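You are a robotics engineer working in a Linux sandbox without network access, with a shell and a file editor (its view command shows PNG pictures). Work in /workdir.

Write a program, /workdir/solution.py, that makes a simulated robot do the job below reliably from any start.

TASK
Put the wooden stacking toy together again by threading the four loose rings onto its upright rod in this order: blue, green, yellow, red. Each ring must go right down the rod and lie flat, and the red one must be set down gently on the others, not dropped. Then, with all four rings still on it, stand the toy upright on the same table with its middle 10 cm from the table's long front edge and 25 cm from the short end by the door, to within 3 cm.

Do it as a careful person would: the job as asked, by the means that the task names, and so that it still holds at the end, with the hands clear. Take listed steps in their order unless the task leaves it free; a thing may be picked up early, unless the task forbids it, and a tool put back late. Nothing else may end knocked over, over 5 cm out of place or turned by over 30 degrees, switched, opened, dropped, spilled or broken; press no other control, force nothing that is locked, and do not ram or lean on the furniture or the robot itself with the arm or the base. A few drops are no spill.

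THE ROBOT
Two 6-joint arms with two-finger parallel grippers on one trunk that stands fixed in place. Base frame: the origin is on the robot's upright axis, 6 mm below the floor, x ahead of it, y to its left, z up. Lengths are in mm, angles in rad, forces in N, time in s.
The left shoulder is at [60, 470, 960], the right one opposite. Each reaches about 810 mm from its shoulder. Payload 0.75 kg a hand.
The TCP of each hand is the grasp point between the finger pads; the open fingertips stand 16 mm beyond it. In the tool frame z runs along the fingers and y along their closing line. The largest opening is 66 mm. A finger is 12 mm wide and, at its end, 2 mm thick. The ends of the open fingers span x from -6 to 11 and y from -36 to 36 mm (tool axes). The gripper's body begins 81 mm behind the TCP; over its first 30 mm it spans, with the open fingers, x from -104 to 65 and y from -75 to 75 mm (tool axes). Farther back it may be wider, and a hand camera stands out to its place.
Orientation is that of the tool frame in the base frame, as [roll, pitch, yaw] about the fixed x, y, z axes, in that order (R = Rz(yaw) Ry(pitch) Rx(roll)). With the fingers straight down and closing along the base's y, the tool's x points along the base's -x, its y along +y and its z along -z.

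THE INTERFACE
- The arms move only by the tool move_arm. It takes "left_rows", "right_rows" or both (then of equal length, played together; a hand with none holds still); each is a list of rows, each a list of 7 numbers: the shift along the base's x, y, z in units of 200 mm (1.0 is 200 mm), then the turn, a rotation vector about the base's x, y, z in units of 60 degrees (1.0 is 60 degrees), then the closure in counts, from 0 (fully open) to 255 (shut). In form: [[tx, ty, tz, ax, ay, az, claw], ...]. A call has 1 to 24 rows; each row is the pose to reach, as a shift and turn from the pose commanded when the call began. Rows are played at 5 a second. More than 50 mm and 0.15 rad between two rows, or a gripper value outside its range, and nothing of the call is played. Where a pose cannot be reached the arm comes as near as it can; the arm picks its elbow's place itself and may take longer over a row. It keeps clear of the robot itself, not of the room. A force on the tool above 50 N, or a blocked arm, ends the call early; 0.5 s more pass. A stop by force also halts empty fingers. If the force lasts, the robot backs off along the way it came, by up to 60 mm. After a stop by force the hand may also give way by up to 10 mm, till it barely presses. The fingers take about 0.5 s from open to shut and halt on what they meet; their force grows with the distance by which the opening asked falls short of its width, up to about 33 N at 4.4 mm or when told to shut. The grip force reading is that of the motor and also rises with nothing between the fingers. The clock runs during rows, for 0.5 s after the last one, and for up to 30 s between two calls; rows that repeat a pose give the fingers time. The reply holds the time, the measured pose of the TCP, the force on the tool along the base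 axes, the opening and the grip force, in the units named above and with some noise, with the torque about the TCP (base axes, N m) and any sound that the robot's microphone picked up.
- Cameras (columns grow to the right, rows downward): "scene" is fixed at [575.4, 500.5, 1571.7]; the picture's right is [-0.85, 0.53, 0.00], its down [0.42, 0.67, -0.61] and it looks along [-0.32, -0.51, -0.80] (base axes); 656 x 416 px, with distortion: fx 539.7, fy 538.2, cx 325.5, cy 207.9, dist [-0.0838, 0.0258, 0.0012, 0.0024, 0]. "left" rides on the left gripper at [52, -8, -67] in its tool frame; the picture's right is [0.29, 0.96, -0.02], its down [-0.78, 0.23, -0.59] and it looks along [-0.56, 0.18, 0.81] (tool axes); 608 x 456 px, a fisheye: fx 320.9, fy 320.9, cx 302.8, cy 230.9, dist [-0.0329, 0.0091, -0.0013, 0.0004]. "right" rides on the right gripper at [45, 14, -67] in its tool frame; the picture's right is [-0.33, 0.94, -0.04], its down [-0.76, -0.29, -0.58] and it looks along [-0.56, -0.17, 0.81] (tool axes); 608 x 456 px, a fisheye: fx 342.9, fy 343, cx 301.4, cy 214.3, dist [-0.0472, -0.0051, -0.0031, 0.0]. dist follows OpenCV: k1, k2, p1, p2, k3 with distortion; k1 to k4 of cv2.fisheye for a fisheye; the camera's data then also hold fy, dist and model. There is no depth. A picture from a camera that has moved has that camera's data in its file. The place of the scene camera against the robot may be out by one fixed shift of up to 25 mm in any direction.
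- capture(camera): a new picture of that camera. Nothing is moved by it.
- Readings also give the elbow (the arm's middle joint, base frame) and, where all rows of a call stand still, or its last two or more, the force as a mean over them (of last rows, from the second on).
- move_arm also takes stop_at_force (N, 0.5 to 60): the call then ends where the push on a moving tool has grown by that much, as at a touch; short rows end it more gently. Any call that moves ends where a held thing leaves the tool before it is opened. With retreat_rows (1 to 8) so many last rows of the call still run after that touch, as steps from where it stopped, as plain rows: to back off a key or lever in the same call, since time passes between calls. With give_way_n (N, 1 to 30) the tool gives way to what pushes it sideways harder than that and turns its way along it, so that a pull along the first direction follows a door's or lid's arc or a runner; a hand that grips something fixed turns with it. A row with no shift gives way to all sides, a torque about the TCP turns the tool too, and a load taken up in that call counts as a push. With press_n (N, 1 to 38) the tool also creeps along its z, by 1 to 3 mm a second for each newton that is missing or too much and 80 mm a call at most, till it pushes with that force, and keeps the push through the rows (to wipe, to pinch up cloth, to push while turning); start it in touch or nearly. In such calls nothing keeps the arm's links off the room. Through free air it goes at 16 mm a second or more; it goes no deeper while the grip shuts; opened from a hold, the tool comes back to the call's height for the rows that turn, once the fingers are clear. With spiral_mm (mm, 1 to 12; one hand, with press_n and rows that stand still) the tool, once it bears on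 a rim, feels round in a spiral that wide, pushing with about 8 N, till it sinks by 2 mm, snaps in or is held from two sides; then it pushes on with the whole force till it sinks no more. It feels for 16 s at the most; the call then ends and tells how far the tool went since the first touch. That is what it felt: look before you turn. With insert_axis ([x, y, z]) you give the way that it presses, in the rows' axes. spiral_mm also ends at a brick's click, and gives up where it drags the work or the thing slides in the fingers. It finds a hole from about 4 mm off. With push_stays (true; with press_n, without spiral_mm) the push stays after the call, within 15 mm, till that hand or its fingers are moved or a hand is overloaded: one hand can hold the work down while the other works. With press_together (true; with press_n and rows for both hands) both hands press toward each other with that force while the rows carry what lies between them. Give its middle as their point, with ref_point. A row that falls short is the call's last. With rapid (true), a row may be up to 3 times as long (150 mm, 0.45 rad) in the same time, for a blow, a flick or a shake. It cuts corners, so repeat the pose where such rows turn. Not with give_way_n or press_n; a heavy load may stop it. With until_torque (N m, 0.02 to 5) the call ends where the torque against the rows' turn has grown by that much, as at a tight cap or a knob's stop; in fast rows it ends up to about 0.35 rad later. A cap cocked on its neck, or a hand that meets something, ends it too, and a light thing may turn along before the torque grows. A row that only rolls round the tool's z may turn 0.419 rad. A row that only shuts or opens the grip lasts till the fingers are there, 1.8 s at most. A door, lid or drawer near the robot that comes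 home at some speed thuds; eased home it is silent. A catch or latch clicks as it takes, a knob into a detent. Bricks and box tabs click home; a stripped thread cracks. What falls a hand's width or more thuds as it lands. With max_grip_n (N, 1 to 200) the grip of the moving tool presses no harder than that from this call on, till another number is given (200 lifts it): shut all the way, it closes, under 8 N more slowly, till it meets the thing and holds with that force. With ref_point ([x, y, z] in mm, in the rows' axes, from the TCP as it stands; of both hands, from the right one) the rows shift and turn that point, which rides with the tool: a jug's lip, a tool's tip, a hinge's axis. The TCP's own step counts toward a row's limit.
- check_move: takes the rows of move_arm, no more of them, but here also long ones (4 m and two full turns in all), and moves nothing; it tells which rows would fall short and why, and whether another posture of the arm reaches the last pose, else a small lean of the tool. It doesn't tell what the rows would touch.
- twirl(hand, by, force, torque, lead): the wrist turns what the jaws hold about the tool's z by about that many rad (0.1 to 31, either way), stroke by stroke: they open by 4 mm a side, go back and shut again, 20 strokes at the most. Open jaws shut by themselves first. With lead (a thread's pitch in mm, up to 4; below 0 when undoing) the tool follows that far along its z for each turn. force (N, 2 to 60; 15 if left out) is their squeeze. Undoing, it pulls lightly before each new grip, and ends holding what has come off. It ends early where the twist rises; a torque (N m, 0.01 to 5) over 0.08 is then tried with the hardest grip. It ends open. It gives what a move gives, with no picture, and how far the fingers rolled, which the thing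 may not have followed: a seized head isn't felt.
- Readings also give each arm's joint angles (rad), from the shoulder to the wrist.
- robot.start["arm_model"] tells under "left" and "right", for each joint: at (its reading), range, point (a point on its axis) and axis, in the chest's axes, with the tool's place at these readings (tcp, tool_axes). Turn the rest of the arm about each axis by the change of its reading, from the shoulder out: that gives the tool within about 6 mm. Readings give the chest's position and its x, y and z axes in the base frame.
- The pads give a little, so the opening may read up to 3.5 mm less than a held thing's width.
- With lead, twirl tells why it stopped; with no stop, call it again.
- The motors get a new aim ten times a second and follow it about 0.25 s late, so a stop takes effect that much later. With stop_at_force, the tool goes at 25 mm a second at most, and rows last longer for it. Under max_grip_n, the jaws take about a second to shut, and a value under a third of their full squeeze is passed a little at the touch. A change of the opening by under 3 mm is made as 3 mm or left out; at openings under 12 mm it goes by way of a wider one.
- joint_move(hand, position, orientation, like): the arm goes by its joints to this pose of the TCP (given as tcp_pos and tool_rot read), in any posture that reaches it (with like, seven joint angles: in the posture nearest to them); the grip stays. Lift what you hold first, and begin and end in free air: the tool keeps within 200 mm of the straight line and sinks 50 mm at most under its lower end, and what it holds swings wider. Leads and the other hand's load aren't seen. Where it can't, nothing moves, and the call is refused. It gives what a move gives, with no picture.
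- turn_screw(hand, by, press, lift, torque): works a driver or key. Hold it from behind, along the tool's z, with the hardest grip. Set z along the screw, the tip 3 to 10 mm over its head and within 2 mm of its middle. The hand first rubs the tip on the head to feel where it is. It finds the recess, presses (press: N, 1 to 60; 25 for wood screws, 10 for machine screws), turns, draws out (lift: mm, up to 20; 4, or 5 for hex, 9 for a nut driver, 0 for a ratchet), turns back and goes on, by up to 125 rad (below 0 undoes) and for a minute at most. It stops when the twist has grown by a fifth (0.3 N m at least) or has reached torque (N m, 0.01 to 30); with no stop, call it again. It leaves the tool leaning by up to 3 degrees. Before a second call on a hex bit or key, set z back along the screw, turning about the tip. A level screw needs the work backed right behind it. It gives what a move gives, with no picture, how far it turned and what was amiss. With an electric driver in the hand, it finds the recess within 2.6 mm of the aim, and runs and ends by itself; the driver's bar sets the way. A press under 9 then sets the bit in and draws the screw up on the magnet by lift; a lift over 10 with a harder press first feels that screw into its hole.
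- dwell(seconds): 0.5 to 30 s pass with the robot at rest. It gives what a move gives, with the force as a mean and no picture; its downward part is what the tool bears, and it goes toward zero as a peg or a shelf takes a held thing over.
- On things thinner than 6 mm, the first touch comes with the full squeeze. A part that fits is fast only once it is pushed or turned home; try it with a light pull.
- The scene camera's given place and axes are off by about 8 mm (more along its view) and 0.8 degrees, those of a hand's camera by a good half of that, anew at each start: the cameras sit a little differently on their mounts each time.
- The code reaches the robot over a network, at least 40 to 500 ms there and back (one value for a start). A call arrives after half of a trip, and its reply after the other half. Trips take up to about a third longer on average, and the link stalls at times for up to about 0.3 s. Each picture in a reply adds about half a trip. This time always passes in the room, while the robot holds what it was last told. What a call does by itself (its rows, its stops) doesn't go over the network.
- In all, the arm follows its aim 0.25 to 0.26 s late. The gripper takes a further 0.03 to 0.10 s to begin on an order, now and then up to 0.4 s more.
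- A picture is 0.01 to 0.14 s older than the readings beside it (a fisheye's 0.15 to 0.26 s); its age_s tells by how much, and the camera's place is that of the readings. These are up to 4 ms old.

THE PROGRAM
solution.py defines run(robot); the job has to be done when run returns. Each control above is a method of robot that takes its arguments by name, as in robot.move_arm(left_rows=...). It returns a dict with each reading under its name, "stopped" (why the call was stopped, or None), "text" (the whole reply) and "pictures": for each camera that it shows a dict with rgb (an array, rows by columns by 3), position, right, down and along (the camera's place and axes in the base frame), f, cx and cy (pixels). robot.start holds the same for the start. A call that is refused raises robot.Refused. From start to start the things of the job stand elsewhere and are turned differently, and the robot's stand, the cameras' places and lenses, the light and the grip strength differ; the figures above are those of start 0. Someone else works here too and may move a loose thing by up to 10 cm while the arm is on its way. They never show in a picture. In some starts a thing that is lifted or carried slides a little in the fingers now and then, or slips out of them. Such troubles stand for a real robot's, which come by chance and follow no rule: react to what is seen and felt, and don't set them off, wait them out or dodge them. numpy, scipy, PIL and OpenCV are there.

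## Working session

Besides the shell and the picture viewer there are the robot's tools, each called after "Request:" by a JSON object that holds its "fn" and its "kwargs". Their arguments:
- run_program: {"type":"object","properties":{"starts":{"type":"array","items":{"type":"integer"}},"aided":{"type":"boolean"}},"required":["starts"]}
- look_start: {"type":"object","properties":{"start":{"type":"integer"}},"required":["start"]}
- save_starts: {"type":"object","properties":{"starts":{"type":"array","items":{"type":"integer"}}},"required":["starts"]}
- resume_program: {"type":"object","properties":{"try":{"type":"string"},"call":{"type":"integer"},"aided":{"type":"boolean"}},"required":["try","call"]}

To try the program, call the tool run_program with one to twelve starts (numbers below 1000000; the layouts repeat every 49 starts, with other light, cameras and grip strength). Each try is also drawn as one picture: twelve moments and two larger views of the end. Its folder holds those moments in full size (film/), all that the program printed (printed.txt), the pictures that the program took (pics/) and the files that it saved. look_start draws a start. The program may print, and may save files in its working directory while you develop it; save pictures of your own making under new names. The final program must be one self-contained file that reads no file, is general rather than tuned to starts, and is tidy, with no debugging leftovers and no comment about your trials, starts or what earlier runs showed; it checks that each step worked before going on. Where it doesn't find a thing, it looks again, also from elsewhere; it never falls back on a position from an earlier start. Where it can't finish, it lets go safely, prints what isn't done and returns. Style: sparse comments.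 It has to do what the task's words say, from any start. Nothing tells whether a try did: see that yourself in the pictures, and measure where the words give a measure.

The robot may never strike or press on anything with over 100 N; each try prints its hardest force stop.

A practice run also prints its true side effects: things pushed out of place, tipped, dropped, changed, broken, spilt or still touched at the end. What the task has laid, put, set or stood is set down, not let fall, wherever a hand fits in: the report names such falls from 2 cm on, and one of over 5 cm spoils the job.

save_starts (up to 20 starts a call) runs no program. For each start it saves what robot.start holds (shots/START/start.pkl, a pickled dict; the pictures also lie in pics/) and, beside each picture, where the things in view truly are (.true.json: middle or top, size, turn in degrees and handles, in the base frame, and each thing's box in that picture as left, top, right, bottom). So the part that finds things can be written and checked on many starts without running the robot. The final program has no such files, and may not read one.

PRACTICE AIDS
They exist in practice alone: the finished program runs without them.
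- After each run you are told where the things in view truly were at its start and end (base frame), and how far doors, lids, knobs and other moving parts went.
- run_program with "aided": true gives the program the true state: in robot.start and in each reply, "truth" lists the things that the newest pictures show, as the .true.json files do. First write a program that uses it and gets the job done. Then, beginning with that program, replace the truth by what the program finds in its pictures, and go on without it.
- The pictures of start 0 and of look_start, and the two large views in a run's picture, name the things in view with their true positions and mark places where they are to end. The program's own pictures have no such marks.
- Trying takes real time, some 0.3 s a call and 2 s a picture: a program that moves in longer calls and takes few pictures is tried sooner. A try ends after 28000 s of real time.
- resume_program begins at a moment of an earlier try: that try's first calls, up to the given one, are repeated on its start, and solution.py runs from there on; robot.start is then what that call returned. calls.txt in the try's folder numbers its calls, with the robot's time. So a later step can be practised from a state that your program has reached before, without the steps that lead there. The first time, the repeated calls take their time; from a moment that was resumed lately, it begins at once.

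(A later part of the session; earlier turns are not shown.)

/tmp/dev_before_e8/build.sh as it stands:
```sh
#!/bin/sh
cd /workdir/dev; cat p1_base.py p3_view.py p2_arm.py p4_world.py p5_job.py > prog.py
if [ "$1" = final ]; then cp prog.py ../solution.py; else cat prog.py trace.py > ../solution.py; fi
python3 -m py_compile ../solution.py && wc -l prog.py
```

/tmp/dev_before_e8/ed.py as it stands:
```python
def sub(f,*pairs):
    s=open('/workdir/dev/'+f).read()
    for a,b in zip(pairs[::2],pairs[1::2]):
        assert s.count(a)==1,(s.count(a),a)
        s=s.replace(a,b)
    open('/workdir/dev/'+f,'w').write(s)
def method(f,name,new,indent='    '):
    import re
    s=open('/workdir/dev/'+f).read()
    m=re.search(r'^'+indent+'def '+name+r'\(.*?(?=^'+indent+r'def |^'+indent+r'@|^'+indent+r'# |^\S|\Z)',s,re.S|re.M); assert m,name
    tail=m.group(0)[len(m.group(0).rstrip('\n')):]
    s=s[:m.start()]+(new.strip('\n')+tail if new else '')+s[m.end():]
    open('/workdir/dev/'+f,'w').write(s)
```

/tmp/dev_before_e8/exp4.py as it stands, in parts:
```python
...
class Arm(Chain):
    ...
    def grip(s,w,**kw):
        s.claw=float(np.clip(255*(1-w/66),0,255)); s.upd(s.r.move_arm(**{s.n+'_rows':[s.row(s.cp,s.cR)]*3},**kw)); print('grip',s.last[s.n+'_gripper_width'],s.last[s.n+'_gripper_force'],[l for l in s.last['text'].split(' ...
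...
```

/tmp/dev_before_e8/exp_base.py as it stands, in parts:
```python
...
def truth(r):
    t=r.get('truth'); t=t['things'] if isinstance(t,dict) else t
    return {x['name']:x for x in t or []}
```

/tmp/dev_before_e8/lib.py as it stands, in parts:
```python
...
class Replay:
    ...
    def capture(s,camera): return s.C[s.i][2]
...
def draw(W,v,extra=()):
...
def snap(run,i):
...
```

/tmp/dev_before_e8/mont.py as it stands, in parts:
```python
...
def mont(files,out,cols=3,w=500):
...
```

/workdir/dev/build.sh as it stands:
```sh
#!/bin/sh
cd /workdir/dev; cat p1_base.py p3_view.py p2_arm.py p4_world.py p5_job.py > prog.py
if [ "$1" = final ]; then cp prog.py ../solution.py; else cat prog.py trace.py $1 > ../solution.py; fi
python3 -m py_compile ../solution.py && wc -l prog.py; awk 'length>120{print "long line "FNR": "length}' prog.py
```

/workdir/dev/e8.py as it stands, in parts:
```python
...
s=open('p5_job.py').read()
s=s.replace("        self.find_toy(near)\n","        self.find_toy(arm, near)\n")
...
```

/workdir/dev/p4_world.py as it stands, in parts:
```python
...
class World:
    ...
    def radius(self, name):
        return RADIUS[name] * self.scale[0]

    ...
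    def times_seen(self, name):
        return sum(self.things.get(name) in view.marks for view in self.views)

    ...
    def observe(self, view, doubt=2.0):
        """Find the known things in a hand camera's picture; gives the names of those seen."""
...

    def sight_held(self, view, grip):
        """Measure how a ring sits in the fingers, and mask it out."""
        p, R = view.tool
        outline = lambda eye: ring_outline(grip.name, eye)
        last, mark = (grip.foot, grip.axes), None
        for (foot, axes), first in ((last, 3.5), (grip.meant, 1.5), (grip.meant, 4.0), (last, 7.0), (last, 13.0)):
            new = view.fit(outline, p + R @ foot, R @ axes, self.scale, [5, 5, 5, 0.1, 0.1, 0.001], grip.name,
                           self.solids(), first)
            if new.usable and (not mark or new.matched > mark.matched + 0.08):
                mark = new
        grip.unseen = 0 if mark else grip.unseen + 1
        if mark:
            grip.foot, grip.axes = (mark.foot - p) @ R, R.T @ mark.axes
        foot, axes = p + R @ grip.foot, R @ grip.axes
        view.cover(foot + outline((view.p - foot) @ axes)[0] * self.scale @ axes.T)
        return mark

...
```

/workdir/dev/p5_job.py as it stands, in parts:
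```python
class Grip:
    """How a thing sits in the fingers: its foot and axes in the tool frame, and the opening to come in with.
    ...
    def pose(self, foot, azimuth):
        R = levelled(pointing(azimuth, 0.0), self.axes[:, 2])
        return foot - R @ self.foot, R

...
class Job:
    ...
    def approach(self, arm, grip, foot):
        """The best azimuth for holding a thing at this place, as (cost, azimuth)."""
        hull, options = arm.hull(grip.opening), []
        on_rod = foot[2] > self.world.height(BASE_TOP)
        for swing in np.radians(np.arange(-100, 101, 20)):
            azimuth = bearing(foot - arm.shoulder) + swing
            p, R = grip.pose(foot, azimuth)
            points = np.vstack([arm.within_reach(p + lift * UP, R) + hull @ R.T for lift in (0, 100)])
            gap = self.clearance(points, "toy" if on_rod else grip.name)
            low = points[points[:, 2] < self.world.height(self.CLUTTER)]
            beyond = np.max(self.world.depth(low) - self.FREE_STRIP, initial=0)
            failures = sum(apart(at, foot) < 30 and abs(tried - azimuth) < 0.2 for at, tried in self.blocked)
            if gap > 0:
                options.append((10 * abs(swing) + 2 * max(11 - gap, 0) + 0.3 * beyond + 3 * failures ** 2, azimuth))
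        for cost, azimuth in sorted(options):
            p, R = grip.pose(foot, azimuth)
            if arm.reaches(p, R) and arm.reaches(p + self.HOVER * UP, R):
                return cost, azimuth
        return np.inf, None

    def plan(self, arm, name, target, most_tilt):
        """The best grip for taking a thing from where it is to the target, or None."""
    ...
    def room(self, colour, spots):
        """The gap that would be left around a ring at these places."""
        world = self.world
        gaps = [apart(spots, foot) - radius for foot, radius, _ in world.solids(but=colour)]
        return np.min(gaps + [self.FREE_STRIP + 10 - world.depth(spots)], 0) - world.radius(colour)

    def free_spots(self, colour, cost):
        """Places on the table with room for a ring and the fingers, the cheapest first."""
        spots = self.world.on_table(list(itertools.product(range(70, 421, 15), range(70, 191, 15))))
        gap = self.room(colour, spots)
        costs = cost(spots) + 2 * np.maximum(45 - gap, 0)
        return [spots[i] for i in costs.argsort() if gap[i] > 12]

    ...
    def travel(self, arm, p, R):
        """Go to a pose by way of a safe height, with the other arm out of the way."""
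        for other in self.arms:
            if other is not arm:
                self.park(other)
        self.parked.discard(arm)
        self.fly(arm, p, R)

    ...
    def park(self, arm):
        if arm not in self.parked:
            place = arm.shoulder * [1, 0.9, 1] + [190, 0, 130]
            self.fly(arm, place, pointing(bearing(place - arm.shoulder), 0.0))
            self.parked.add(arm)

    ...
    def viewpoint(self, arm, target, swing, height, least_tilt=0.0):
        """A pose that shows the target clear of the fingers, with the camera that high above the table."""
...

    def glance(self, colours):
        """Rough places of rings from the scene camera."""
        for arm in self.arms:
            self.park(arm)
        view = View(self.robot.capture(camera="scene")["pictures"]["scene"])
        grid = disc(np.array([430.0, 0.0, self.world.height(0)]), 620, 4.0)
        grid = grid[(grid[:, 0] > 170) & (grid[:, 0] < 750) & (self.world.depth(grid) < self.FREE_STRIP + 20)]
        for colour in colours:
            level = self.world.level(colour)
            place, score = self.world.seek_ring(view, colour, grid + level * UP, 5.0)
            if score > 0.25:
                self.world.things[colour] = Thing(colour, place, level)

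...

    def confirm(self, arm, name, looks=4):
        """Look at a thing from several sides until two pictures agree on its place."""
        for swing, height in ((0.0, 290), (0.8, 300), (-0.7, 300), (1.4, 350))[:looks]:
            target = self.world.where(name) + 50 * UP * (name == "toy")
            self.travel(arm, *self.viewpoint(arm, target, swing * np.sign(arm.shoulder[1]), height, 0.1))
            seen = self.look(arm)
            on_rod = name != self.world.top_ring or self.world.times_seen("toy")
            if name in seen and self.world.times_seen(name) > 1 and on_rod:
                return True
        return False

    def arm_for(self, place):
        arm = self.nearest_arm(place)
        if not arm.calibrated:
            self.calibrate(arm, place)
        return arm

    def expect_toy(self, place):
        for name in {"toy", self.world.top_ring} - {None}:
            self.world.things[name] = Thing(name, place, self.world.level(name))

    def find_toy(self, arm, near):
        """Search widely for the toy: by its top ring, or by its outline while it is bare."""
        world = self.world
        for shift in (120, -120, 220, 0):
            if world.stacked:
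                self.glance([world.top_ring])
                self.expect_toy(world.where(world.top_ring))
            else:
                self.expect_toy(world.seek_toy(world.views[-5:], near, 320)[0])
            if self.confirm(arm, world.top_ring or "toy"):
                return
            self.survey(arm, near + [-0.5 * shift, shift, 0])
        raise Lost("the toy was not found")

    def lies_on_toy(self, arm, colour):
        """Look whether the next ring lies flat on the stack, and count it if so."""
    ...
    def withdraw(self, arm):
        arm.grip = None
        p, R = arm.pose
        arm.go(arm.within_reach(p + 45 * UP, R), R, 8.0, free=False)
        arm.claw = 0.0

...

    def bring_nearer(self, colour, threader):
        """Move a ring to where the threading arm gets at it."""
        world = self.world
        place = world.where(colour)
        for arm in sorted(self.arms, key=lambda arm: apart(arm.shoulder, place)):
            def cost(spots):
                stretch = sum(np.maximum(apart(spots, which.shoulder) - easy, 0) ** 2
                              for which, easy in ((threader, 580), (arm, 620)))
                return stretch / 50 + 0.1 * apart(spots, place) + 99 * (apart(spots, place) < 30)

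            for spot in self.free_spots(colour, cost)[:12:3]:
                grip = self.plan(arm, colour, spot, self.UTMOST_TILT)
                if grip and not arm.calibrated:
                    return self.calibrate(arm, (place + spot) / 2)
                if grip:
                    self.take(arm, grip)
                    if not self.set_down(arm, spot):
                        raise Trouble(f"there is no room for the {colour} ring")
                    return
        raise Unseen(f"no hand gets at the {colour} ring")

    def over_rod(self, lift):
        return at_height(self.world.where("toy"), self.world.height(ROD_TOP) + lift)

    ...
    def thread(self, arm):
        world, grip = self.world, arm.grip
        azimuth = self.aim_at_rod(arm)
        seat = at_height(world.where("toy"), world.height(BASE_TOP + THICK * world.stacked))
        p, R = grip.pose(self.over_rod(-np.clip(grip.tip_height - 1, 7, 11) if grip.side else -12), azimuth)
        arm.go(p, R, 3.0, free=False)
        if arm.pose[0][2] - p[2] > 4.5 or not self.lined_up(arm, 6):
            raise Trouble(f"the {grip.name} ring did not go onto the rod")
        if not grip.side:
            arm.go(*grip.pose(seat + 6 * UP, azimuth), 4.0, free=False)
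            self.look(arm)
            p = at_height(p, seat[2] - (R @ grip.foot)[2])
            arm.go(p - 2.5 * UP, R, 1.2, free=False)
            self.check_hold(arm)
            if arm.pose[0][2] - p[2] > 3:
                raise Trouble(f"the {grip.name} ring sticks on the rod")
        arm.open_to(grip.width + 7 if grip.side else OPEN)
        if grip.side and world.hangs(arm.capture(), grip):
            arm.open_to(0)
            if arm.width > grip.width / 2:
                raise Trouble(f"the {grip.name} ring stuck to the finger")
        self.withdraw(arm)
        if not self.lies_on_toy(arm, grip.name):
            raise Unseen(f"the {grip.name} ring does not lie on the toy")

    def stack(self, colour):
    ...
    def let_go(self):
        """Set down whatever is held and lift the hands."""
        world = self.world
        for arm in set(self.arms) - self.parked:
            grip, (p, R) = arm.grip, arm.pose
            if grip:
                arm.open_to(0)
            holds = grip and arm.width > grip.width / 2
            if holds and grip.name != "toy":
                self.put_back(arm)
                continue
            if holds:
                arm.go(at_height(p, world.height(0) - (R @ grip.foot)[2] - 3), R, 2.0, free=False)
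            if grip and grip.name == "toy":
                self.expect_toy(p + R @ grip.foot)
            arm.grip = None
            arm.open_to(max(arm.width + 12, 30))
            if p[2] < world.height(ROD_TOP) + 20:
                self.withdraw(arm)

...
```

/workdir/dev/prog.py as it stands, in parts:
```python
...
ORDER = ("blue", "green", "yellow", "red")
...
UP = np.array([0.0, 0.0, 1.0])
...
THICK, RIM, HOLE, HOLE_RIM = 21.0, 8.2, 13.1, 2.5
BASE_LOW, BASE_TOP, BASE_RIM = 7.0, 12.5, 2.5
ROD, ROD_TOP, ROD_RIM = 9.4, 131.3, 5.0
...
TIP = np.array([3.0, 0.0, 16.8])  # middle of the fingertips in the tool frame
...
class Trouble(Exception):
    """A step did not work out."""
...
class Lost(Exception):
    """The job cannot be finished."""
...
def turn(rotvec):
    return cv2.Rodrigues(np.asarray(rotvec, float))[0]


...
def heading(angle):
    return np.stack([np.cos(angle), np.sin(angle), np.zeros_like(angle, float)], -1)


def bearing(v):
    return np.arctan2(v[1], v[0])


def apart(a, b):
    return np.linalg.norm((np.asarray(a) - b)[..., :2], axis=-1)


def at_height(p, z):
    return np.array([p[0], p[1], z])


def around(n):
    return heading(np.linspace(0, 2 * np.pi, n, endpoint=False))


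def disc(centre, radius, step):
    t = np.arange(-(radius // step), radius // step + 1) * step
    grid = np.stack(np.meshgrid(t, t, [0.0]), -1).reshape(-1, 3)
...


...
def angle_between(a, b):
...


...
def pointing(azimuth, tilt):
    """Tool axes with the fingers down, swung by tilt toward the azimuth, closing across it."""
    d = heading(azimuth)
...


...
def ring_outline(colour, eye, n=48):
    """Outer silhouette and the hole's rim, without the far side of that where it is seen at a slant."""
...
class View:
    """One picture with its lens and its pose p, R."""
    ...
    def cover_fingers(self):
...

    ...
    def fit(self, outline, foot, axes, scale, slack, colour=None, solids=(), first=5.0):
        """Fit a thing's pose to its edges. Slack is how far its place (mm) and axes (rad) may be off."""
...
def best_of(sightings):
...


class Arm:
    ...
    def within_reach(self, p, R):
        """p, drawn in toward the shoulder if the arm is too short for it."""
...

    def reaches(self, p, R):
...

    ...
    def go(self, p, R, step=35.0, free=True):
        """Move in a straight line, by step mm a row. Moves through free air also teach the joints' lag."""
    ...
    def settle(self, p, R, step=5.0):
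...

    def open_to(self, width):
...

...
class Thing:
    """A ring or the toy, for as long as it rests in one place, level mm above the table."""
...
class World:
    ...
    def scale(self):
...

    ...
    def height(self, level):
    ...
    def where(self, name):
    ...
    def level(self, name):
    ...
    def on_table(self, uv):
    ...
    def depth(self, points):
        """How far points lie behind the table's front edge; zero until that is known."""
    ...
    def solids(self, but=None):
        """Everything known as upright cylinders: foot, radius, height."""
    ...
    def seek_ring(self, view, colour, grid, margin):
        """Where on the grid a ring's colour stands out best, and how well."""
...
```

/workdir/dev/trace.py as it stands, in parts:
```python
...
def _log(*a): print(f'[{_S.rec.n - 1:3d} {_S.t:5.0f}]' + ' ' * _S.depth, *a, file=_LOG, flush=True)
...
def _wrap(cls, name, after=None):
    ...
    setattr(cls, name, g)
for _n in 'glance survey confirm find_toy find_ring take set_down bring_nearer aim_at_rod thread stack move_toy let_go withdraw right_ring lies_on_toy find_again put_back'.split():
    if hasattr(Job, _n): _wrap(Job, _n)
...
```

```bash
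cd /workdir/runs; grep -h SLIP 028_start*/log.txt | cut -c1-100; for s in 16 20 21 24; do echo == $s; tac 028_start$s/log.txt | sed '/SLIP/q' | tac | cut -c1-190; done
```

```text
[ 55   104]     SLIP green [372.6 107.3 940.7] above table 185
[113   207]     SLIP yellow [450.2  23.3 944.7] above table 189
[ 63   128]    SLIP green [277.3 112.1 912.9] above table 162
[148   302]     SLIP red [530.4 104.2 874.8] above table 123
[ 30    57]     SLIP blue [335.4 237.7 922.3] above table 183
[114   217]    SLIP yellow [437.6  15.1 813.9] above table 67
[ 95   175]     SLIP yellow [501.7  47.3 803.3] above table 29
[149   280]     SLIP yellow [467.8  46.8 924.2] above table 150
[ 81   139]     SLIP yellow [554.7  17.9 851.7] above table 110
[134   231]     SLIP red [331.8 274.2 905. ] above table 162
[ 59   112]     SLIP green [287.1 236.2 906. ] above table 179
[115   213]    SLIP red [307.9 254.9 861.6] above table 133
[ 31    61]     SLIP blue [350.9  71.8 802.2] above table 82
[130   238]     SLIP yellow [532.3 -43.1 766.2] above table 45
[ 61   119]     SLIP green [360.9 151.7 960.3] above table 189
[ 36    73]     SLIP blue [316.  139.7 891. ] above table 166
[ 95   182]     SLIP yellow [523.4 -98.6 793. ] above table 67
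[ 92   172]     SLIP yellow [592.1 -32.2 794.7] above table 72
[197   376]   SLIP toy [413.7 154.4 855.6] above table 132
[ 38    76]     SLIP blue [321.5 231.7 913. ] above table 167
[117   233]     SLIP yellow [330.6 229.7 915.1] above table 169
== 16
[ 30    57]     SLIP blue [335.4 237.7 922.3] above table 183
[ 31    58]     !! move_arm None ['heard: thud']
[ 32    60]     EXC Trouble('simulated slip')
[ 32    60] let_go
[ 33    61]  open_to 0 -> 0.0
[ 34    62]  open_to 30 -> 30.1
[ 34    62] find_again blue
[ 34    62]  find_ring blue
[ 34    62]   glance ['blue']
[ 36    65]   lies_on_toy left blue
[ 36    65]    confirm left blue
[ 38    67]     see l g0.92/0.95[-2.9  3.4] y1.00/0.75[-3.1  4. ] r0.36/1.00[-2.7  3.3] t*1.00/0.92[-2.9  1.7] [739.2 100.1  -0.7]
[ 40    71]     see l g0.75/0.73[-3.   3.5] r0.50/0.94[-2.9  3.5] t1.00/0.81[-3.  2.] [739.5 100.1  -0.6]
[ 42    76]     see l b!1.00/0.56 r1.00/0.86[-3.   3.5] [739.4 100.1  -0.6]
[ 44    81]     see l g1.00/1.00[-2.9  3.7] y0.95/0.63[-2.9  4.5] r1.00/1.00[-2.9  3.6] t1.00/0.94[-2.7  1.9] [739.3 100.   -0.6]
[ 44    81]   confirm left blue 2
[ 46    86]    see l r1.00/0.88[-2.6  3.2] [738.9 100.2  -0.6]
[ 48    89]    see l g1.00/0.94[-2.5  3.3] y!0.77/0.60 r0.83/0.92[-2.3  3.2] [739.  100.1  -0.6]
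[ 48    89]   glance ['blue']
[ 50    92]   lies_on_toy left blue
[ 50    92]    confirm left blue
[ 52    95]     see l g0.90/0.96[-2.5  3.6] y1.00/0.73[-2.5  4.2] r0.36/1.00[-2.4  3.5] t*1.00/0.92[-2.5  1.7] [739.3 100.   -0.7]
[ 54    99]     see l g0.75/0.77[-2.5  3.7] r0.48/0.90[-2.6  3.6] t1.00/0.78[-2.7  2.1] [739.7 100.   -0.6]
[ 56   103]     see l b!1.00/0.59 r1.00/0.83[-2.6  3.7] [739.6 100.   -0.6]
[ 58   109]     see l g1.00/1.00[-2.5  3.8] y0.92/0.89[-2.4  4.7] r1.00/0.98[-2.6  3.8] t1.00/0.94[-2.4  2. ] [739.6  99.9  -0.6]
[ 58   109]   confirm left blue 3
[ 60   114]    see l r1.00/0.86[-2.3  3.2] [738.9 100.1  -0.6]
[ 62   117]    see l g1.00/0.94[-2.2  3.3] r0.83/0.91[-2.   3.2] [739.  100.1  -0.7]
[ 64   122]    see l g1.00/0.89[-2.2  3.3] [739.2 100.   -0.7]
[ 64   122]   glance ['blue']
[ 66   126]   lies_on_toy left blue
[ 66   126]    confirm left blue
[ 68   129]     see l g0.89/0.96[-2.2  3.5] y1.00/0.71[-2.2  4.1] r0.34/1.00[-2.1  3.4] t*1.00/0.97[-2.2  1.7] [739.3 100.   -0.7]
[ 70   132]     see l g0.75/0.77[-2.2  3.6] r0.45/0.90[-2.2  3.6] t1.00/0.83[-2.4  2.1] [739.7  99.9  -0.6]
[ 72   137]     see l b!1.00/0.58 r1.00/0.81[-2.3  3.6] [739.7  99.9  -0.6]
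[ 74   143]     see l g1.00/1.00[-2.1  3.7] r1.00/1.00[-2.3  3.7] t1.00/0.94[-2.1  2. ] [739.6  99.9  -0.7]
[ 74   143]   confirm left blue 4
[ 76   147]    see l r1.00/0.84[-2.   3.3] [739.1 100.   -0.6]
[ 78   150]    see l g1.00/0.98[-2.   3.4] y0.74/0.64[-2.1  4. ] r1.00/0.94[-1.9  3.4] [739.1 100.   -0.6]
[ 80   155]    see l b!0.98/0.56 g1.00/0.90[-2.   3.4] [739.3 100.   -0.7]
[ 82   161]    see l g0.47/1.00[-1.9  3.4] y0.78/0.84[-2.1  4.1] r1.00/0.92[-1.8  3.3] [739.1 100.   -0.6]
[ 82   161]   EXC Lost('the blue ring was not found')
[ 82   161] let_go
[ 83   163]  open_to 42.1 -> 41.9
[ 84   166] END {'green': array([422.1,  17.4, 739.1]), 'yellow': array([521.9, -68.9, 739.1]), 'red': array([458.2, 131.3, 739.1]), 'toy': array([299.7, 206.4, 739.1]), 'blue': array([358. 
== 20
[134   231]     SLIP red [331.8 274.2 905. ] above table 162
[136   234]     EXC Trouble('simulated slip')
[136   234] let_go
[137   235]  open_to 0 -> 0.0
[138   236]  open_to 30 -> 30.0
[138   236] find_again red
[138   236]  find_ring red
[138   236]   glance ['red']
[141   240]   confirm left red 2
[143   242]    see l t1.00/0.89[3.  6.3] [742.7 100.8  -1.3]
[145   246]    see l y0.67/0.60[2.8 6.4] [742.6 100.8  -1.3]
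[145   246]   glance ['red']
[147   249]   confirm left red 3
[149   251]    see l t1.00/0.89[3.  6.3] [742.6 100.8  -1.3]
[151   255]    see l y0.67/0.60[2.7 6.4] [742.5 100.8  -1.3]
[153   259]    see l y0.61/0.67[2.7 6.4] [742.4 100.9  -1.2]
[153   259]   glance ['red']
[155   263]   confirm left red 4
[157   266]    see l t1.00/0.89[3.  6.3] [742.4 100.8  -1.2]
[159   269]    see l y0.66/0.62[2.7 6.4] [742.4 100.9  -1.2]
[161   274]    see l y0.59/0.66[2.6 6.3] [742.3 100.9  -1.2]
[163   280]    see l y0.88/0.59[2.6 6.3] t1.00/0.78[2.9 6.3] [742.2 100.9  -1.2]
[163   280]   EXC Lost('the red ring was not found')
[163   280] let_go
[164   282]  open_to 42.0 -> 42.2
[165   285] END {'toy': array([330.9, 274.3, 742.2]), 'blue': array([330.2, 270.7, 754.7]), 'green': array([329.4, 272.1, 775.6]), 'yellow': array([330.6, 272.3, 796.6]), 'red': array([246. 
== 21
[115   213]    SLIP red [307.9 254.9 861.6] above table 133
[117   216]    EXC Trouble('simulated slip')
[117   216] let_go
[118   217]  open_to 0 -> 16.6
[119   219]  open_to 30 -> 30.0
[119   219]  withdraw left
[120   221]   go l [307.8 254.8 905.9] err [-0.4 -0.1  0.1] [ 0.1 -0.1 -0. ] w 30.0
[120   221] find_again red
[120   221]  find_ring red
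[120   221]   glance ['red']
[122   224]   confirm left red 2
[124   227]    see l t1.00/0.83[-10.9  -4.5] [728.7 100.7  -1.1]
[126   231]    see l t1.00/0.89[-10.9  -4.5] [728.7 100.7  -1.1]
[126   231]   glance ['red']
[128   234]   confirm left red 3
[130   237]    see l t1.00/0.83[-10.8  -4.5] [728.7 100.7  -1.1]
[132   241]    see l t1.00/0.81[-10.8  -4.6] [728.8 100.7  -1.1]
[134   246]    see l t1.00/0.76[-10.8  -4.6] [728.7 100.7  -1.1]
[134   246]   glance ['red']
[136   251]   confirm left red 4
[138   254]    see l t1.00/0.72[-10.8  -4.6] [728.7 100.7  -1.1]
[140   257]    see l t1.00/0.64[-10.8  -4.6] [728.7 100.7  -1.1]
[142   262]    see l t1.00/0.69[-10.8  -4.7] [728.7 100.7  -1.1]
[144   268]    see l t0.64/0.83[-10.7  -4.7] [728.7 100.7  -1.1]
[144   268]   EXC Lost('the red ring was not found')
[144   268] let_go
[145   271]  open_to 77.9 -> 65.9
[146   274] END {'toy': array([305.3, 256.3, 728.7]), 'blue': array([304.6, 255.7, 741.1]), 'green': array([306.6, 255.3, 762.1]), 'yellow': array([306.5, 255.8, 783. ]), 'red': array([226. 
== 24
[ 61   119]     SLIP green [360.9 151.7 960.3] above table 189
[ 63   124]     EXC Trouble('simulated slip')
[ 63   124] let_go
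[ 64   125]  open_to 0 -> 0.0
[ 65   126]  open_to 30 -> 29.9
[ 65   126] find_again green
[ 65   126]  find_ring green
[ 65   126]   glance ['green']
[ 67   130]   glance ['green']
[ 68   130]   glance ['green']
[ 69   130]   EXC Lost('the green ring was not found')
[ 69   130] let_go
[ 69   130] END {'yellow': array([626.6, -94.5, 770.9]), 'red': array([568.4,  55.7, 770.9]), 'toy': array([354.4, 130.2, 770.9]), 'blue': array([355. , 129.3, 783.8])} [array([ 0.1, -0.2,  
```

```bash
cd /workdir/dev; cat > e10.py <<'EOF'
from ed import *
method('p5_job.py','glance','''
    def glance(self, colours):
        """Rough places of rings from the scene camera."""
        world = self.world
        for arm in self.arms:
            self.park(arm)
        view = View(self.robot.capture(camera="scene")["pictures"]["scene"])
        grid = disc(np.array([430.0, 0.0, world.height(0)]), 620, 4.0)
        grid = grid[(grid[:, 0] > 170) & (grid[:, 0] < 750) & (world.depth(grid) < self.FREE_STRIP + 20)]
        found = {colour: world.seek_ring(view, colour, grid + world.level(colour) * UP, 5.0) for colour in colours}
        return {colour: place for colour, (place, score) in found.items() if score > 0.25}
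''')
sub('p5_job.py',
"def confirm(self, arm, name, looks=4):","def confirm(self, arm, name):",
"(1.4, 350))[:looks]:","(1.4, 350)):",
"""                self.glance([world.top_ring])
                self.expect_toy(world.where(world.top_ring))
""","""                self.expect_toy(self.glance([world.top_ring]).get(world.top_ring, near))
""",
"""        world = self.world
        for _ in range(3):
            if len(world.things) < len(ORDER):
                self.glance(ORDER)
        places = [world.where(colour) for colour in ORDER if colour in world.things]
        near = places[0] if places else np.array([400.0, 50.0, world.height(0)])
        for colour in ORDER:
            world.things.setdefault(colour, Thing(colour, near))
""","""        world, places = self.world, {}
        for _ in range(3):
            if len(places) < len(ORDER):
                places.update(self.glance(ORDER))
        near = next(iter(places.values()), np.array([400.0, 0.0, world.height(0)]))
        world.things.update({colour: Thing(colour, places.get(colour, near)) for colour in ORDER})
""",
"""        if not self.lies_on_toy(arm, grip.name):
""","""        if not self.lies_on_toy(arm, grip.name):
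            world.things[grip.name] = Thing(grip.name, seat)
""",
"""                self.expect_toy(p + R @ grip.foot)
            arm.grip = None
""","""                self.expect_toy(p + R @ grip.foot)
            elif grip:
                world.things[grip.name] = Thing(grip.name, p + R @ grip.foot)
            arm.grip = None
""")
method('p5_job.py','find_ring','''
    def likely_places(self, colour):
        """Where a ring was last, where the scene camera shows it, then all along the table's front."""
        if colour in self.world.things:
            yield self.world.where(colour)
        yield from self.glance([colour]).values()
        yield from self.world.on_table([(along, 130) for along in (100, 270, 440)])

    def find_ring(self, colour):
        world = self.world
        for place in self.likely_places(colour):
            arm = self.arm_for(place)
            if apart(place, world.where("toy")) < 40 and self.lies_on_toy(arm, colour):
                return
            world.things[colour] = Thing(colour, place)
            if self.confirm(arm, colour):
                return
        raise Lost(f"the {colour} ring was not found")
''')
EOF
python3 e10.py && ./build.sh slip.py
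cat > t16.py <<'EOF'
from lib import *
ims=[]
def sight_askew(self, view, colour):
    foot = self.seek_ring(view, colour, disc(at_height(self.where(colour), self.height(THICK/2)), 135, 3.0), 6.0)[0]
    return [view.fit(lambda eye: ring_outline(colour, eye), foot, turn(0.3 * axis), self.scale,
                            [20, 20, 20, 0.3, 0.3, 0.001], colour, [s for s in self.solids(but=colour) if s[2]>100], 9.0) for axis in around(6)]
for a in sys.argv[2:]:
    run,I=a.split(':'); c=sys.argv[1]
    for i in I.split(','):
        W,v=snap(run,int(i)); v.cover_fingers(); M=sight_askew(W,v,c); m=best_of(M); t=v.truth.get(c)
        print(v.i,[f'{m.seen:.2f}/{m.matched:.2f}' for m in M], m and (m.foot+m.axes[:,2]*10.5-t['centre'], np.degrees(angle_between(m.axes[:,2],UP)).round(), m.axes[:,2]), t and t['tilt'])
        ims.append(draw(W,v,[m.foot+m.local*W.scale@m.axes.T] if m else []))
mont(ims,'z.png',*((2,900) if len(ims)<=4 else (3,640)))
EOF
python3 t16.py blue 028_start16:76,78,80,82
```

```text
1359 prog.py
16:76 ['1.00/0.95', '1.00/0.95', '1.00/0.95', '1.00/0.98', '1.00/0.95', '1.00/0.97'] (array([-2.63,  2.68, -0.61]), np.float64(13.0), array([0.18, 0.14, 0.97])) 12
16:78 ['0.91/0.98', '0.91/0.97', '0.91/0.97', '0.92/0.95', '0.92/0.97', '0.91/0.97'] (array([-2.72,  2.85, -1.42]), np.float64(13.0), array([0.16, 0.15, 0.98])) 12
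16:80 ['1.00/0.95', '1.00/0.94', '1.00/0.97', '1.00/0.98', '1.00/0.98', '1.00/0.98'] (array([-2.93,  3.03, -0.83]), np.float64(12.0), array([0.16, 0.12, 0.98])) 12
16:82 ['0.91/0.95', '0.91/0.95', '0.91/0.95', '0.91/0.95', '0.91/0.95', '0.91/0.95'] (array([-2.11,  2.91, -1.04]), np.float64(13.0), array([0.17, 0.15, 0.97])) 12
```

```bash
cd /workdir/dev; cat > e11.py <<'EOF'
from ed import *
sub('p4_world.py',
"""    def sight_held(self, view, grip):
""",'''    def sight_askew(self, view, colour):
        """A ring that leans on something or lies on it."""
        view.cover_fingers()
        foot = self.seek_ring(view, colour, disc(self.where(colour) + THICK / 2 * UP, 135, 3.0), 6.0)[0]
        return best_of(view.fit(lambda eye: ring_outline(colour, eye), foot, turn(0.3 * axis), self.scale,
                                [20, 20, 20, 0.3, 0.3, 0.001], colour, first=9.0) for axis in around(4))

    def sight_held(self, view, grip):
''')
method('p5_job.py','confirm','''
    def circle(self, arm, name):
        """Pictures of a thing from several sides."""
        for swing, height in ((0.0, 290), (0.8, 300), (-0.7, 300), (1.4, 350)):
            target = self.world.where(name) + 50 * UP * (name == "toy")
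            self.travel(arm, *self.viewpoint(arm, target, swing * np.sign(arm.shoulder[1]), height, 0.1))
            yield arm.capture()

    def confirm(self, arm, name):
        """Look at a thing until two pictures agree on its place."""
        for view in self.circle(arm, name):
            seen = self.world.observe(view)
            on_rod = name != self.world.top_ring or self.world.times_seen("toy")
            if name in seen and self.world.times_seen(name) > 1 and on_rod:
                return True
        return False
''')
sub('p5_job.py',
"        on_rod = foot[2] > self.world.height(BASE_TOP)\n","""        on_rod = apart(foot, self.world.where("toy")) < ROD
""",
"""            if self.confirm(arm, colour):
                return
        raise Lost(f"the {colour} ring was not found")
""","""            if self.confirm(arm, colour) or self.lay_flat(arm, colour):
                return
        raise Lost(f"the {colour} ring was not found lying on the table")
""",
"""    def bring_nearer(self, colour, threader):
""",'''    def lay_flat(self, arm, colour):
        """If a ring rests on something, draw it onto the bare table with the shut fingers in its hole."""
        world = self.world
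        marks = filter(None, (world.sight_askew(view, colour) for view in self.circle(arm, colour)))
        holes = [mark.foot + THICK * mark.axes[:, 2] for mark in marks if mark.clear and mark.axes[2, 2] > 0.75]
        if len(holes) < 3 or np.ptp(holes, 0).max() > 12:
            return False
        hole = np.median(holes, 0)
        if hole[2] < world.height(THICK + 3) or apart(hole, world.where("toy")) < 30:
            return False
        spots = [spot for spot in self.free_spots(colour, lambda spots: 3 * apart(spots, hole))
                 if self.room(colour, np.linspace(hole, spot, 9)).argmin() == 0]
        for spot, tilt in itertools.product(spots[:5], np.radians([6, 18, 30])):
            probe = Grip(world, colour, tilt, 0)
            probe.opening = 0.0
            azimuth = self.approach(arm, probe, hole - THICK * UP)[1]
            if azimuth is None:
                continue
            R = pointing(azimuth, tilt)
            start, end = hole - 10 * UP - R @ TIP, spot + (THICK - 10) * UP - R @ TIP
            if arm.reaches(end, R):
                self.travel(arm, start + self.HOVER * UP, R)
                arm.open_to(0)
                arm.settle(start + 20 * UP, R)
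                arm.go(start, R, 4.0, free=False)
                arm.go(end, R, 5.0, free=False)
                self.withdraw(arm)
                world.things[colour] = Thing(colour, spot)
                return self.confirm(arm, colour)
        return False

    def bring_nearer(self, colour, threader):
''')
EOF
python3 e11.py; sed -i "s/ put_back'/ put_back lay_flat'/" trace.py
cat >> trace.py <<'EOF'
_wrap(World, 'sight_askew', lambda W, m, v, c: _log('askew', m and (f'{m.seen:.2f}/{m.matched:.2f}', m.foot + m.axes[:, 2] * 10.5, round(np.degrees(angle_between(m.axes[:, 2], UP)))), v.truth.get(c, {}).get('centre'), v.truth.get(c, {}).get('tilt')))
EOF
cat > slip2.py <<'EOF'


class _K: plan = None
_aim = Job.aim_at_rod
def _slip_aim(job, arm):
    W, g = job.world, arm.grip
    if _K.plan is None:
        _K.rng = np.random.default_rng(int(abs(np.sum(arm.robot.start['left_tcp_pos'])) * 10)); _K.plan = list(_K.rng.choice(ORDER, 2, replace=False))
    if g.name in _K.plan:
        _K.plan.remove(g.name); r = _K.rng
        az = job.approach(arm, g, job.over_rod(-10))[1]
        if r.random() < 0.35 and g.name != 'red':
            at = W.where('red') + heading(bearing(-W.sides[1]) + r.uniform(-1.5, 1.5)) * r.uniform(10, 50) + 45 * UP
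        else:
            at = W.where('toy') + heading(bearing(W.sides[0]) + r.uniform(0, 1.6)) * (W.radius(g.name) + r.uniform(14, 30)) + 140 * UP
        p, R = g.pose(at, az); job.travel(arm, arm.within_reach(p, R), R)
        _log('SLIP', g.name, at); print('SLIP', g.name)
        arm.open_to(arm.width + 14); arm.open_to(0)
        raise Trouble('simulated slip')
    return _aim(job, arm)
Job.aim_at_rod = _slip_aim
EOF
./build.sh slip2.py
```

```text
1402 prog.py
```

Request:
{"fn": "run_program", "kwargs": {"starts": [16,20,21,24,27,29,30,32], "aided": true}}

```text
start 16: the program ran to its end; ended at 253 s after 130 calls; force stops 0; side effects: none; picture: runs/029_start16/film.png
truly, at the start (base frame, mm): blue ring middle [361.0, 98.0, 752.0], turned 129.0 degrees; stacking rings middle [301.0, 204.0, 807.0], turned 143.0 degrees; green ring middle [424.0, 14.0, 752.0], turned 129.0 degrees; yellow ring middle [524.0, -73.0, 752.0], turned -31.0 degrees; red ring middle [460.0, 128.0, 752.0], turned 121.0 degrees; press table top [982.0, -185.0, 741.0], turned -51.0 degrees; heat press platen middle [704.0, 292.0, 1009.0], turned to 49.9 degrees (shut 0.0, open 50.0); heat press power switch middle [658.0, 47.0, 820.0], turned to -0.0 degrees (shut 0.0, open 48.0)
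truly, at the end (base frame, mm): blue ring middle [362.0, 201.0, 763.0], turned 130.0 degrees; stacking rings middle [299.0, 204.0, 807.0], turned 144.0 degrees; green ring middle [424.0, 14.0, 752.0], turned 129.0 degrees; yellow ring middle [524.0, -73.0, 752.0], turned -31.0 degrees; red ring middle [460.0, 128.0, 752.0], turned 121.0 degrees; press table top [982.0, -185.0, 741.0], turned -51.0 degrees
truly, parts that move: heat press platen turns from 0 (shut) to 50 (open) degrees: 49.9 at the start, 49.9 to 49.9 on the way, 49.9 at the end; heat press power switch turns from 0 (shut) to 48 (open) degrees: -0 at the start, -0 to -0 on the way, -0 at the end
SLIP blue
Trying again: simulated slip.
Stopped: the blue ring was not found lying on the table. Not done: thread the blue ring, thread the green ring, thread the yellow ring, thread the red ring, stand the toy at its place.

start 20: the program ran to its end; ended at 353 s after 191 calls; force stops 0; side effects: stacking rings green tipped; stacking rings yellow tipped; picture: runs/029_start20/film.png
truly, at the start (base frame, mm): blue ring middle [405.0, 175.0, 752.0], turned 141.0 degrees; stacking rings middle [325.0, 267.0, 808.0], turned 123.0 degrees; green ring middle [483.0, 104.0, 752.0], turned 141.0 degrees; yellow ring middle [575.0, 18.0, 752.0], turned -168.0 degrees; red ring middle [506.0, 241.0, 752.0], turned -97.0 degrees; heat press platen middle [699.0, 427.0, 1009.0], turned to 49.9 degrees (shut 0.0, open 50.0)
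truly, at the end (base frame, mm): blue ring middle [325.0, 268.0, 765.0], turned 143.0 degrees; stacking rings middle [326.0, 268.0, 808.0], turned 122.0 degrees; green ring middle [326.0, 266.0, 786.0], turned -33.0 degrees; yellow ring middle [576.0, 175.0, 780.0], turned -44.0 degrees; red ring middle [582.0, 223.0, 752.0], turned -114.0 degrees; press table top [1071.0, 11.0, 741.0], turned -39.0 degrees
truly, parts that move: heat press platen turns from 0 (shut) to 50 (open) degrees: 49.9 at the start, 49.9 to 49.9 on the way, 49.9 at the end; heat press power switch turns from 0 (shut) to 48 (open) degrees: -0 at the start, -0 to -0 on the way, -0 at the end
SLIP green
Trying again: simulated slip.
SLIP yellow
Trying again: simulated slip.
Stopped: the yellow ring was not found lying on the table. Not done: thread the yellow ring, thread the red ring, stand the toy at its place.

start 21: the program ran to its end; ended at 513 s after 255 calls; force stops 0; side effects: stacking rings red tipped; stacking rings red on the floor; stacking rings red was dropped, not set down; picture: runs/029_start21/film.png
truly, at the start (base frame, mm): blue ring middle [391.0, 172.0, 739.0], turned 140.0 degrees; stacking rings middle [315.0, 262.0, 794.0], turned 150.0 degrees; green ring middle [466.0, 102.0, 739.0], turned 140.0 degrees; yellow ring middle [566.0, 22.0, 739.0], turned -6.0 degrees; red ring middle [502.0, 233.0, 739.0], turned 138.0 degrees; press table top [1039.0, 7.0, 728.0], turned -40.0 degrees; heat press platen middle [684.0, 419.0, 995.0], turned to 49.9 degrees (shut 0.0, open 50.0)
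truly, at the end (base frame, mm): blue ring middle [316.0, 261.0, 751.0], turned 142.0 degrees; stacking rings middle [315.0, 260.0, 794.0], turned 151.0 degrees; green ring middle [315.0, 258.0, 772.0], turned 95.0 degrees; yellow ring middle [316.0, 260.0, 793.0], turned -3.0 degrees; press table top [1039.0, 7.0, 728.0], turned -40.0 degrees; heat press platen middle [684.0, 419.0, 995.0], turned to 49.9 degrees (shut 0.0, open 50.0)
truly, parts that move: heat press platen turns from 0 (shut) to 50 (open) degrees: 49.9 at the start, 49.9 to 49.9 on the way, 49.9 at the end; heat press power switch turns from 0 (shut) to 48 (open) degrees: -0 at the start, -0 to -0 on the way, -0 at the end
SLIP green
Trying again: simulated slip.
SLIP red
Trying again: simulated slip.
Stopped: the red ring was not found lying on the table. Not done: thread the red ring, stand the toy at its place.

start 24: the program ran to its end; ended at 554 s after 273 calls; force stops 0; side effects: stacking rings red tipped; picture: runs/029_start24/film.png
truly, at the start (base frame, mm): blue ring middle [431.0, 31.0, 780.0], turned 137.0 degrees; stacking rings middle [348.0, 130.0, 838.0], turned 154.0 degrees; green ring middle [506.0, -47.0, 780.0], turned 137.0 degrees; yellow ring middle [627.0, -92.0, 780.0], turned -93.0 degrees; red ring middle [567.0, 58.0, 780.0], turned 84.0 degrees; press table top [1103.0, -181.0, 769.0], turned -43.0 degrees
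truly, at the end (base frame, mm): blue ring middle [504.0, 17.0, 793.0], turned 141.0 degrees; stacking rings middle [505.0, 16.0, 838.0], turned 159.0 degrees; green ring middle [506.0, 14.0, 815.0], turned 156.0 degrees; yellow ring middle [505.0, 15.0, 837.0], turned -110.0 degrees; red ring middle [507.0, 17.0, 859.0], turned 82.0 degrees; press table top [1103.0, -181.0, 769.0], turned -43.0 degrees
truly, parts that move: heat press platen turns from 0 (shut) to 50 (open) degrees: 49.9 at the start, 49.9 to 49.9 on the way, 49.9 at the end; heat press power switch turns from 0 (shut) to 48 (open) degrees: -0 at the start, -0 to -0 on the way, -0 at the end; mug press left jaw slides from 0 (shut) to 9 (open) mm: 0 at the start, 0 to 0 on the way, 0 at the end
SLIP yellow
Trying again: simulated slip.
SLIP red
Trying again: simulated slip.
Done: all four rings are on the toy, and it stands at its place.

start 27: the program ran to its end; ended at 590 s after 311 calls; force stops 0; side effects: stacking rings red tipped; picture: runs/029_start27/film.png
truly, at the start (base frame, mm): blue ring middle [426.0, 52.0, 741.0], turned 132.0 degrees; stacking rings middle [356.0, 157.0, 797.0], turned 137.0 degrees; green ring middle [491.0, -27.0, 741.0], turned 132.0 degrees; yellow ring middle [588.0, -110.0, 741.0], turned 63.0 degrees; red ring middle [547.0, 72.0, 741.0], turned 144.0 degrees; press table top [1045.0, -197.0, 731.0], turned -48.0 degrees
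truly, at the end (base frame, mm): blue ring middle [506.0, 26.0, 754.0], turned 133.0 degrees; stacking rings middle [506.0, 27.0, 797.0], turned 138.0 degrees; green ring middle [507.0, 27.0, 775.0], turned 82.0 degrees; yellow ring middle [508.0, 28.0, 796.0], turned 85.0 degrees; red ring middle [506.0, 27.0, 817.0], turned 9.0 degrees; press table top [1045.0, -197.0, 731.0], turned -48.0 degrees
truly, parts that move: heat press platen turns from 0 (shut) to 50 (open) degrees: 49.9 at the start, 49.9 to 49.9 on the way, 49.9 at the end; heat press power switch turns from 0 (shut) to 48 (open) degrees: -0 at the start, -0 to -0 on the way, -0 at the end; mug press left jaw slides from 0 (shut) to 8 (open) mm: 0 at the start, 0 to 0 on the way, 0 at the end
SLIP green
Trying again: simulated slip.
Trying again: the left arm stopped short (out of reach).
SLIP red
Trying again: simulated slip.
Done: all four rings are on the toy, and it stands at its place.

start 29: the program ran to its end; ended at 489 s after 272 calls; force stops 0; side effects: none; picture: runs/029_start29/film.png
truly, at the start (base frame, mm): blue ring middle [419.0, 74.0, 773.0], turned 138.0 degrees; stacking rings middle [333.0, 178.0, 831.0], turned 123.0 degrees; green ring middle [498.0, -4.0, 773.0], turned 138.0 degrees; yellow ring middle [609.0, -45.0, 773.0], turned -37.0 degrees; red ring middle [549.0, 103.0, 773.0], turned -133.0 degrees; press table top [1112.0, -132.0, 762.0], turned -42.0 degrees; heat press platen middle [739.0, 324.0, 1043.0], turned to 49.9 degrees (shut 0.0, open 50.0)
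truly, at the end (base frame, mm): blue ring middle [488.0, 67.0, 786.0], turned 130.0 degrees; stacking rings middle [488.0, 67.0, 831.0], turned 127.0 degrees; green ring middle [489.0, 66.0, 808.0], turned 103.0 degrees; yellow ring middle [489.0, 65.0, 830.0], turned -12.0 degrees; red ring middle [487.0, 65.0, 853.0], turned -139.0 degrees; press table top [1112.0, -132.0, 762.0], turned -42.0 degrees
truly, parts that move: heat press platen turns from 0 (shut) to 50 (open) degrees: 49.9 at the start, 49.9 to 49.9 on the way, 49.9 at the end; heat press power switch turns from 0 (shut) to 48 (open) degrees: -0 at the start, -0 to -0 on the way, -0 at the end; dial turns from 0 (shut) to 355 (open) degrees: 0 at the start, 0 to 0 on the way, 0 at the end
SLIP blue
Trying again: simulated slip.
SLIP green
Trying again: simulated slip.
Done: all four rings are on the toy, and it stands at its place.

start 30: the program ran to its end; ended at 413 s after 219 calls; force stops 0; side effects: stacking rings red tipped; picture: runs/029_start30/film.png
truly, at the start (base frame, mm): blue ring middle [363.0, 137.0, 768.0], turned 139.0 degrees; stacking rings middle [272.0, 238.0, 826.0], turned 125.0 degrees; green ring middle [444.0, 60.0, 768.0], turned 139.0 degrees; yellow ring middle [532.0, -13.0, 768.0], turned -119.0 degrees; red ring middle [492.0, 174.0, 768.0], turned -43.0 degrees; heat press platen middle [677.0, 391.0, 1037.0], turned to 49.9 degrees (shut 0.0, open 50.0)
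truly, at the end (base frame, mm): blue ring middle [433.0, 130.0, 782.0], turned 145.0 degrees; stacking rings middle [433.0, 128.0, 826.0], turned 130.0 degrees; green ring middle [433.0, 126.0, 804.0], turned 139.0 degrees; yellow ring middle [436.0, 128.0, 826.0], turned -117.0 degrees; red ring middle [433.0, 128.0, 848.0], turned 87.0 degrees; press table top [1056.0, -55.0, 757.0], turned -41.0 degrees; heat press platen middle [677.0, 391.0, 1037.0], turned to 49.9 degrees (shut 0.0, open 50.0)
truly, parts that move: heat press platen turns from 0 (shut) to 50 (open) degrees: 49.9 at the start, 49.9 to 49.9 on the way, 49.9 at the end; heat press power switch turns from 0 (shut) to 48 (open) degrees: -0 at the start, -0 to -0 on the way, -0 at the end; dial turns from 0 (shut) to 355 (open) degrees: 0 at the start, 0 to 0 on the way, 0 at the end
SLIP green
Trying again: simulated slip.
SLIP red
Trying again: simulated slip.
Done: all four rings are on the toy, and it stands at its place.

start 32: the program ran to its end; ended at 499 s after 266 calls; force stops 0; side effects: stacking rings red tipped; stacking rings red was dropped, not set down; picture: runs/029_start32/film.png
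truly, at the start (base frame, mm): blue ring middle [359.0, 177.0, 749.0], turned 141.0 degrees; stacking rings middle [269.0, 269.0, 805.0], turned 133.0 degrees; green ring middle [438.0, 107.0, 749.0], turned 141.0 degrees; yellow ring middle [528.0, 46.0, 749.0], turned 93.0 degrees; red ring middle [485.0, 225.0, 749.0], turned -157.0 degrees; press table top [1031.0, 27.0, 738.0], turned -39.0 degrees
truly, at the end (base frame, mm): blue ring middle [275.0, 274.0, 761.0], turned 141.0 degrees; stacking rings middle [275.0, 273.0, 805.0], turned 134.0 degrees; green ring middle [272.0, 273.0, 783.0], turned 136.0 degrees; yellow ring middle [275.0, 271.0, 804.0], turned 83.0 degrees; red ring middle [347.0, 250.0, 765.0], turned -98.0 degrees; press table top [1031.0, 27.0, 738.0], turned -39.0 degrees; heat press platen middle [658.0, 442.0, 1011.0], turned to 49.9 degrees (shut 0.0, open 50.0)
truly, parts that move: heat press platen turns from 0 (shut) to 50 (open) degrees: 49.9 at the start, 49.9 to 49.9 on the way, 49.9 at the end; heat press power switch turns from 0 (shut) to 48 (open) degrees: -0 at the start, -0 to -0 on the way, -0 at the end
SLIP yellow
Trying again: simulated slip.
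SLIP red
Trying again: simulated slip.
Stopped: the red ring was not found lying on the table. Not done: thread the red ring, stand the toy at its place.
```

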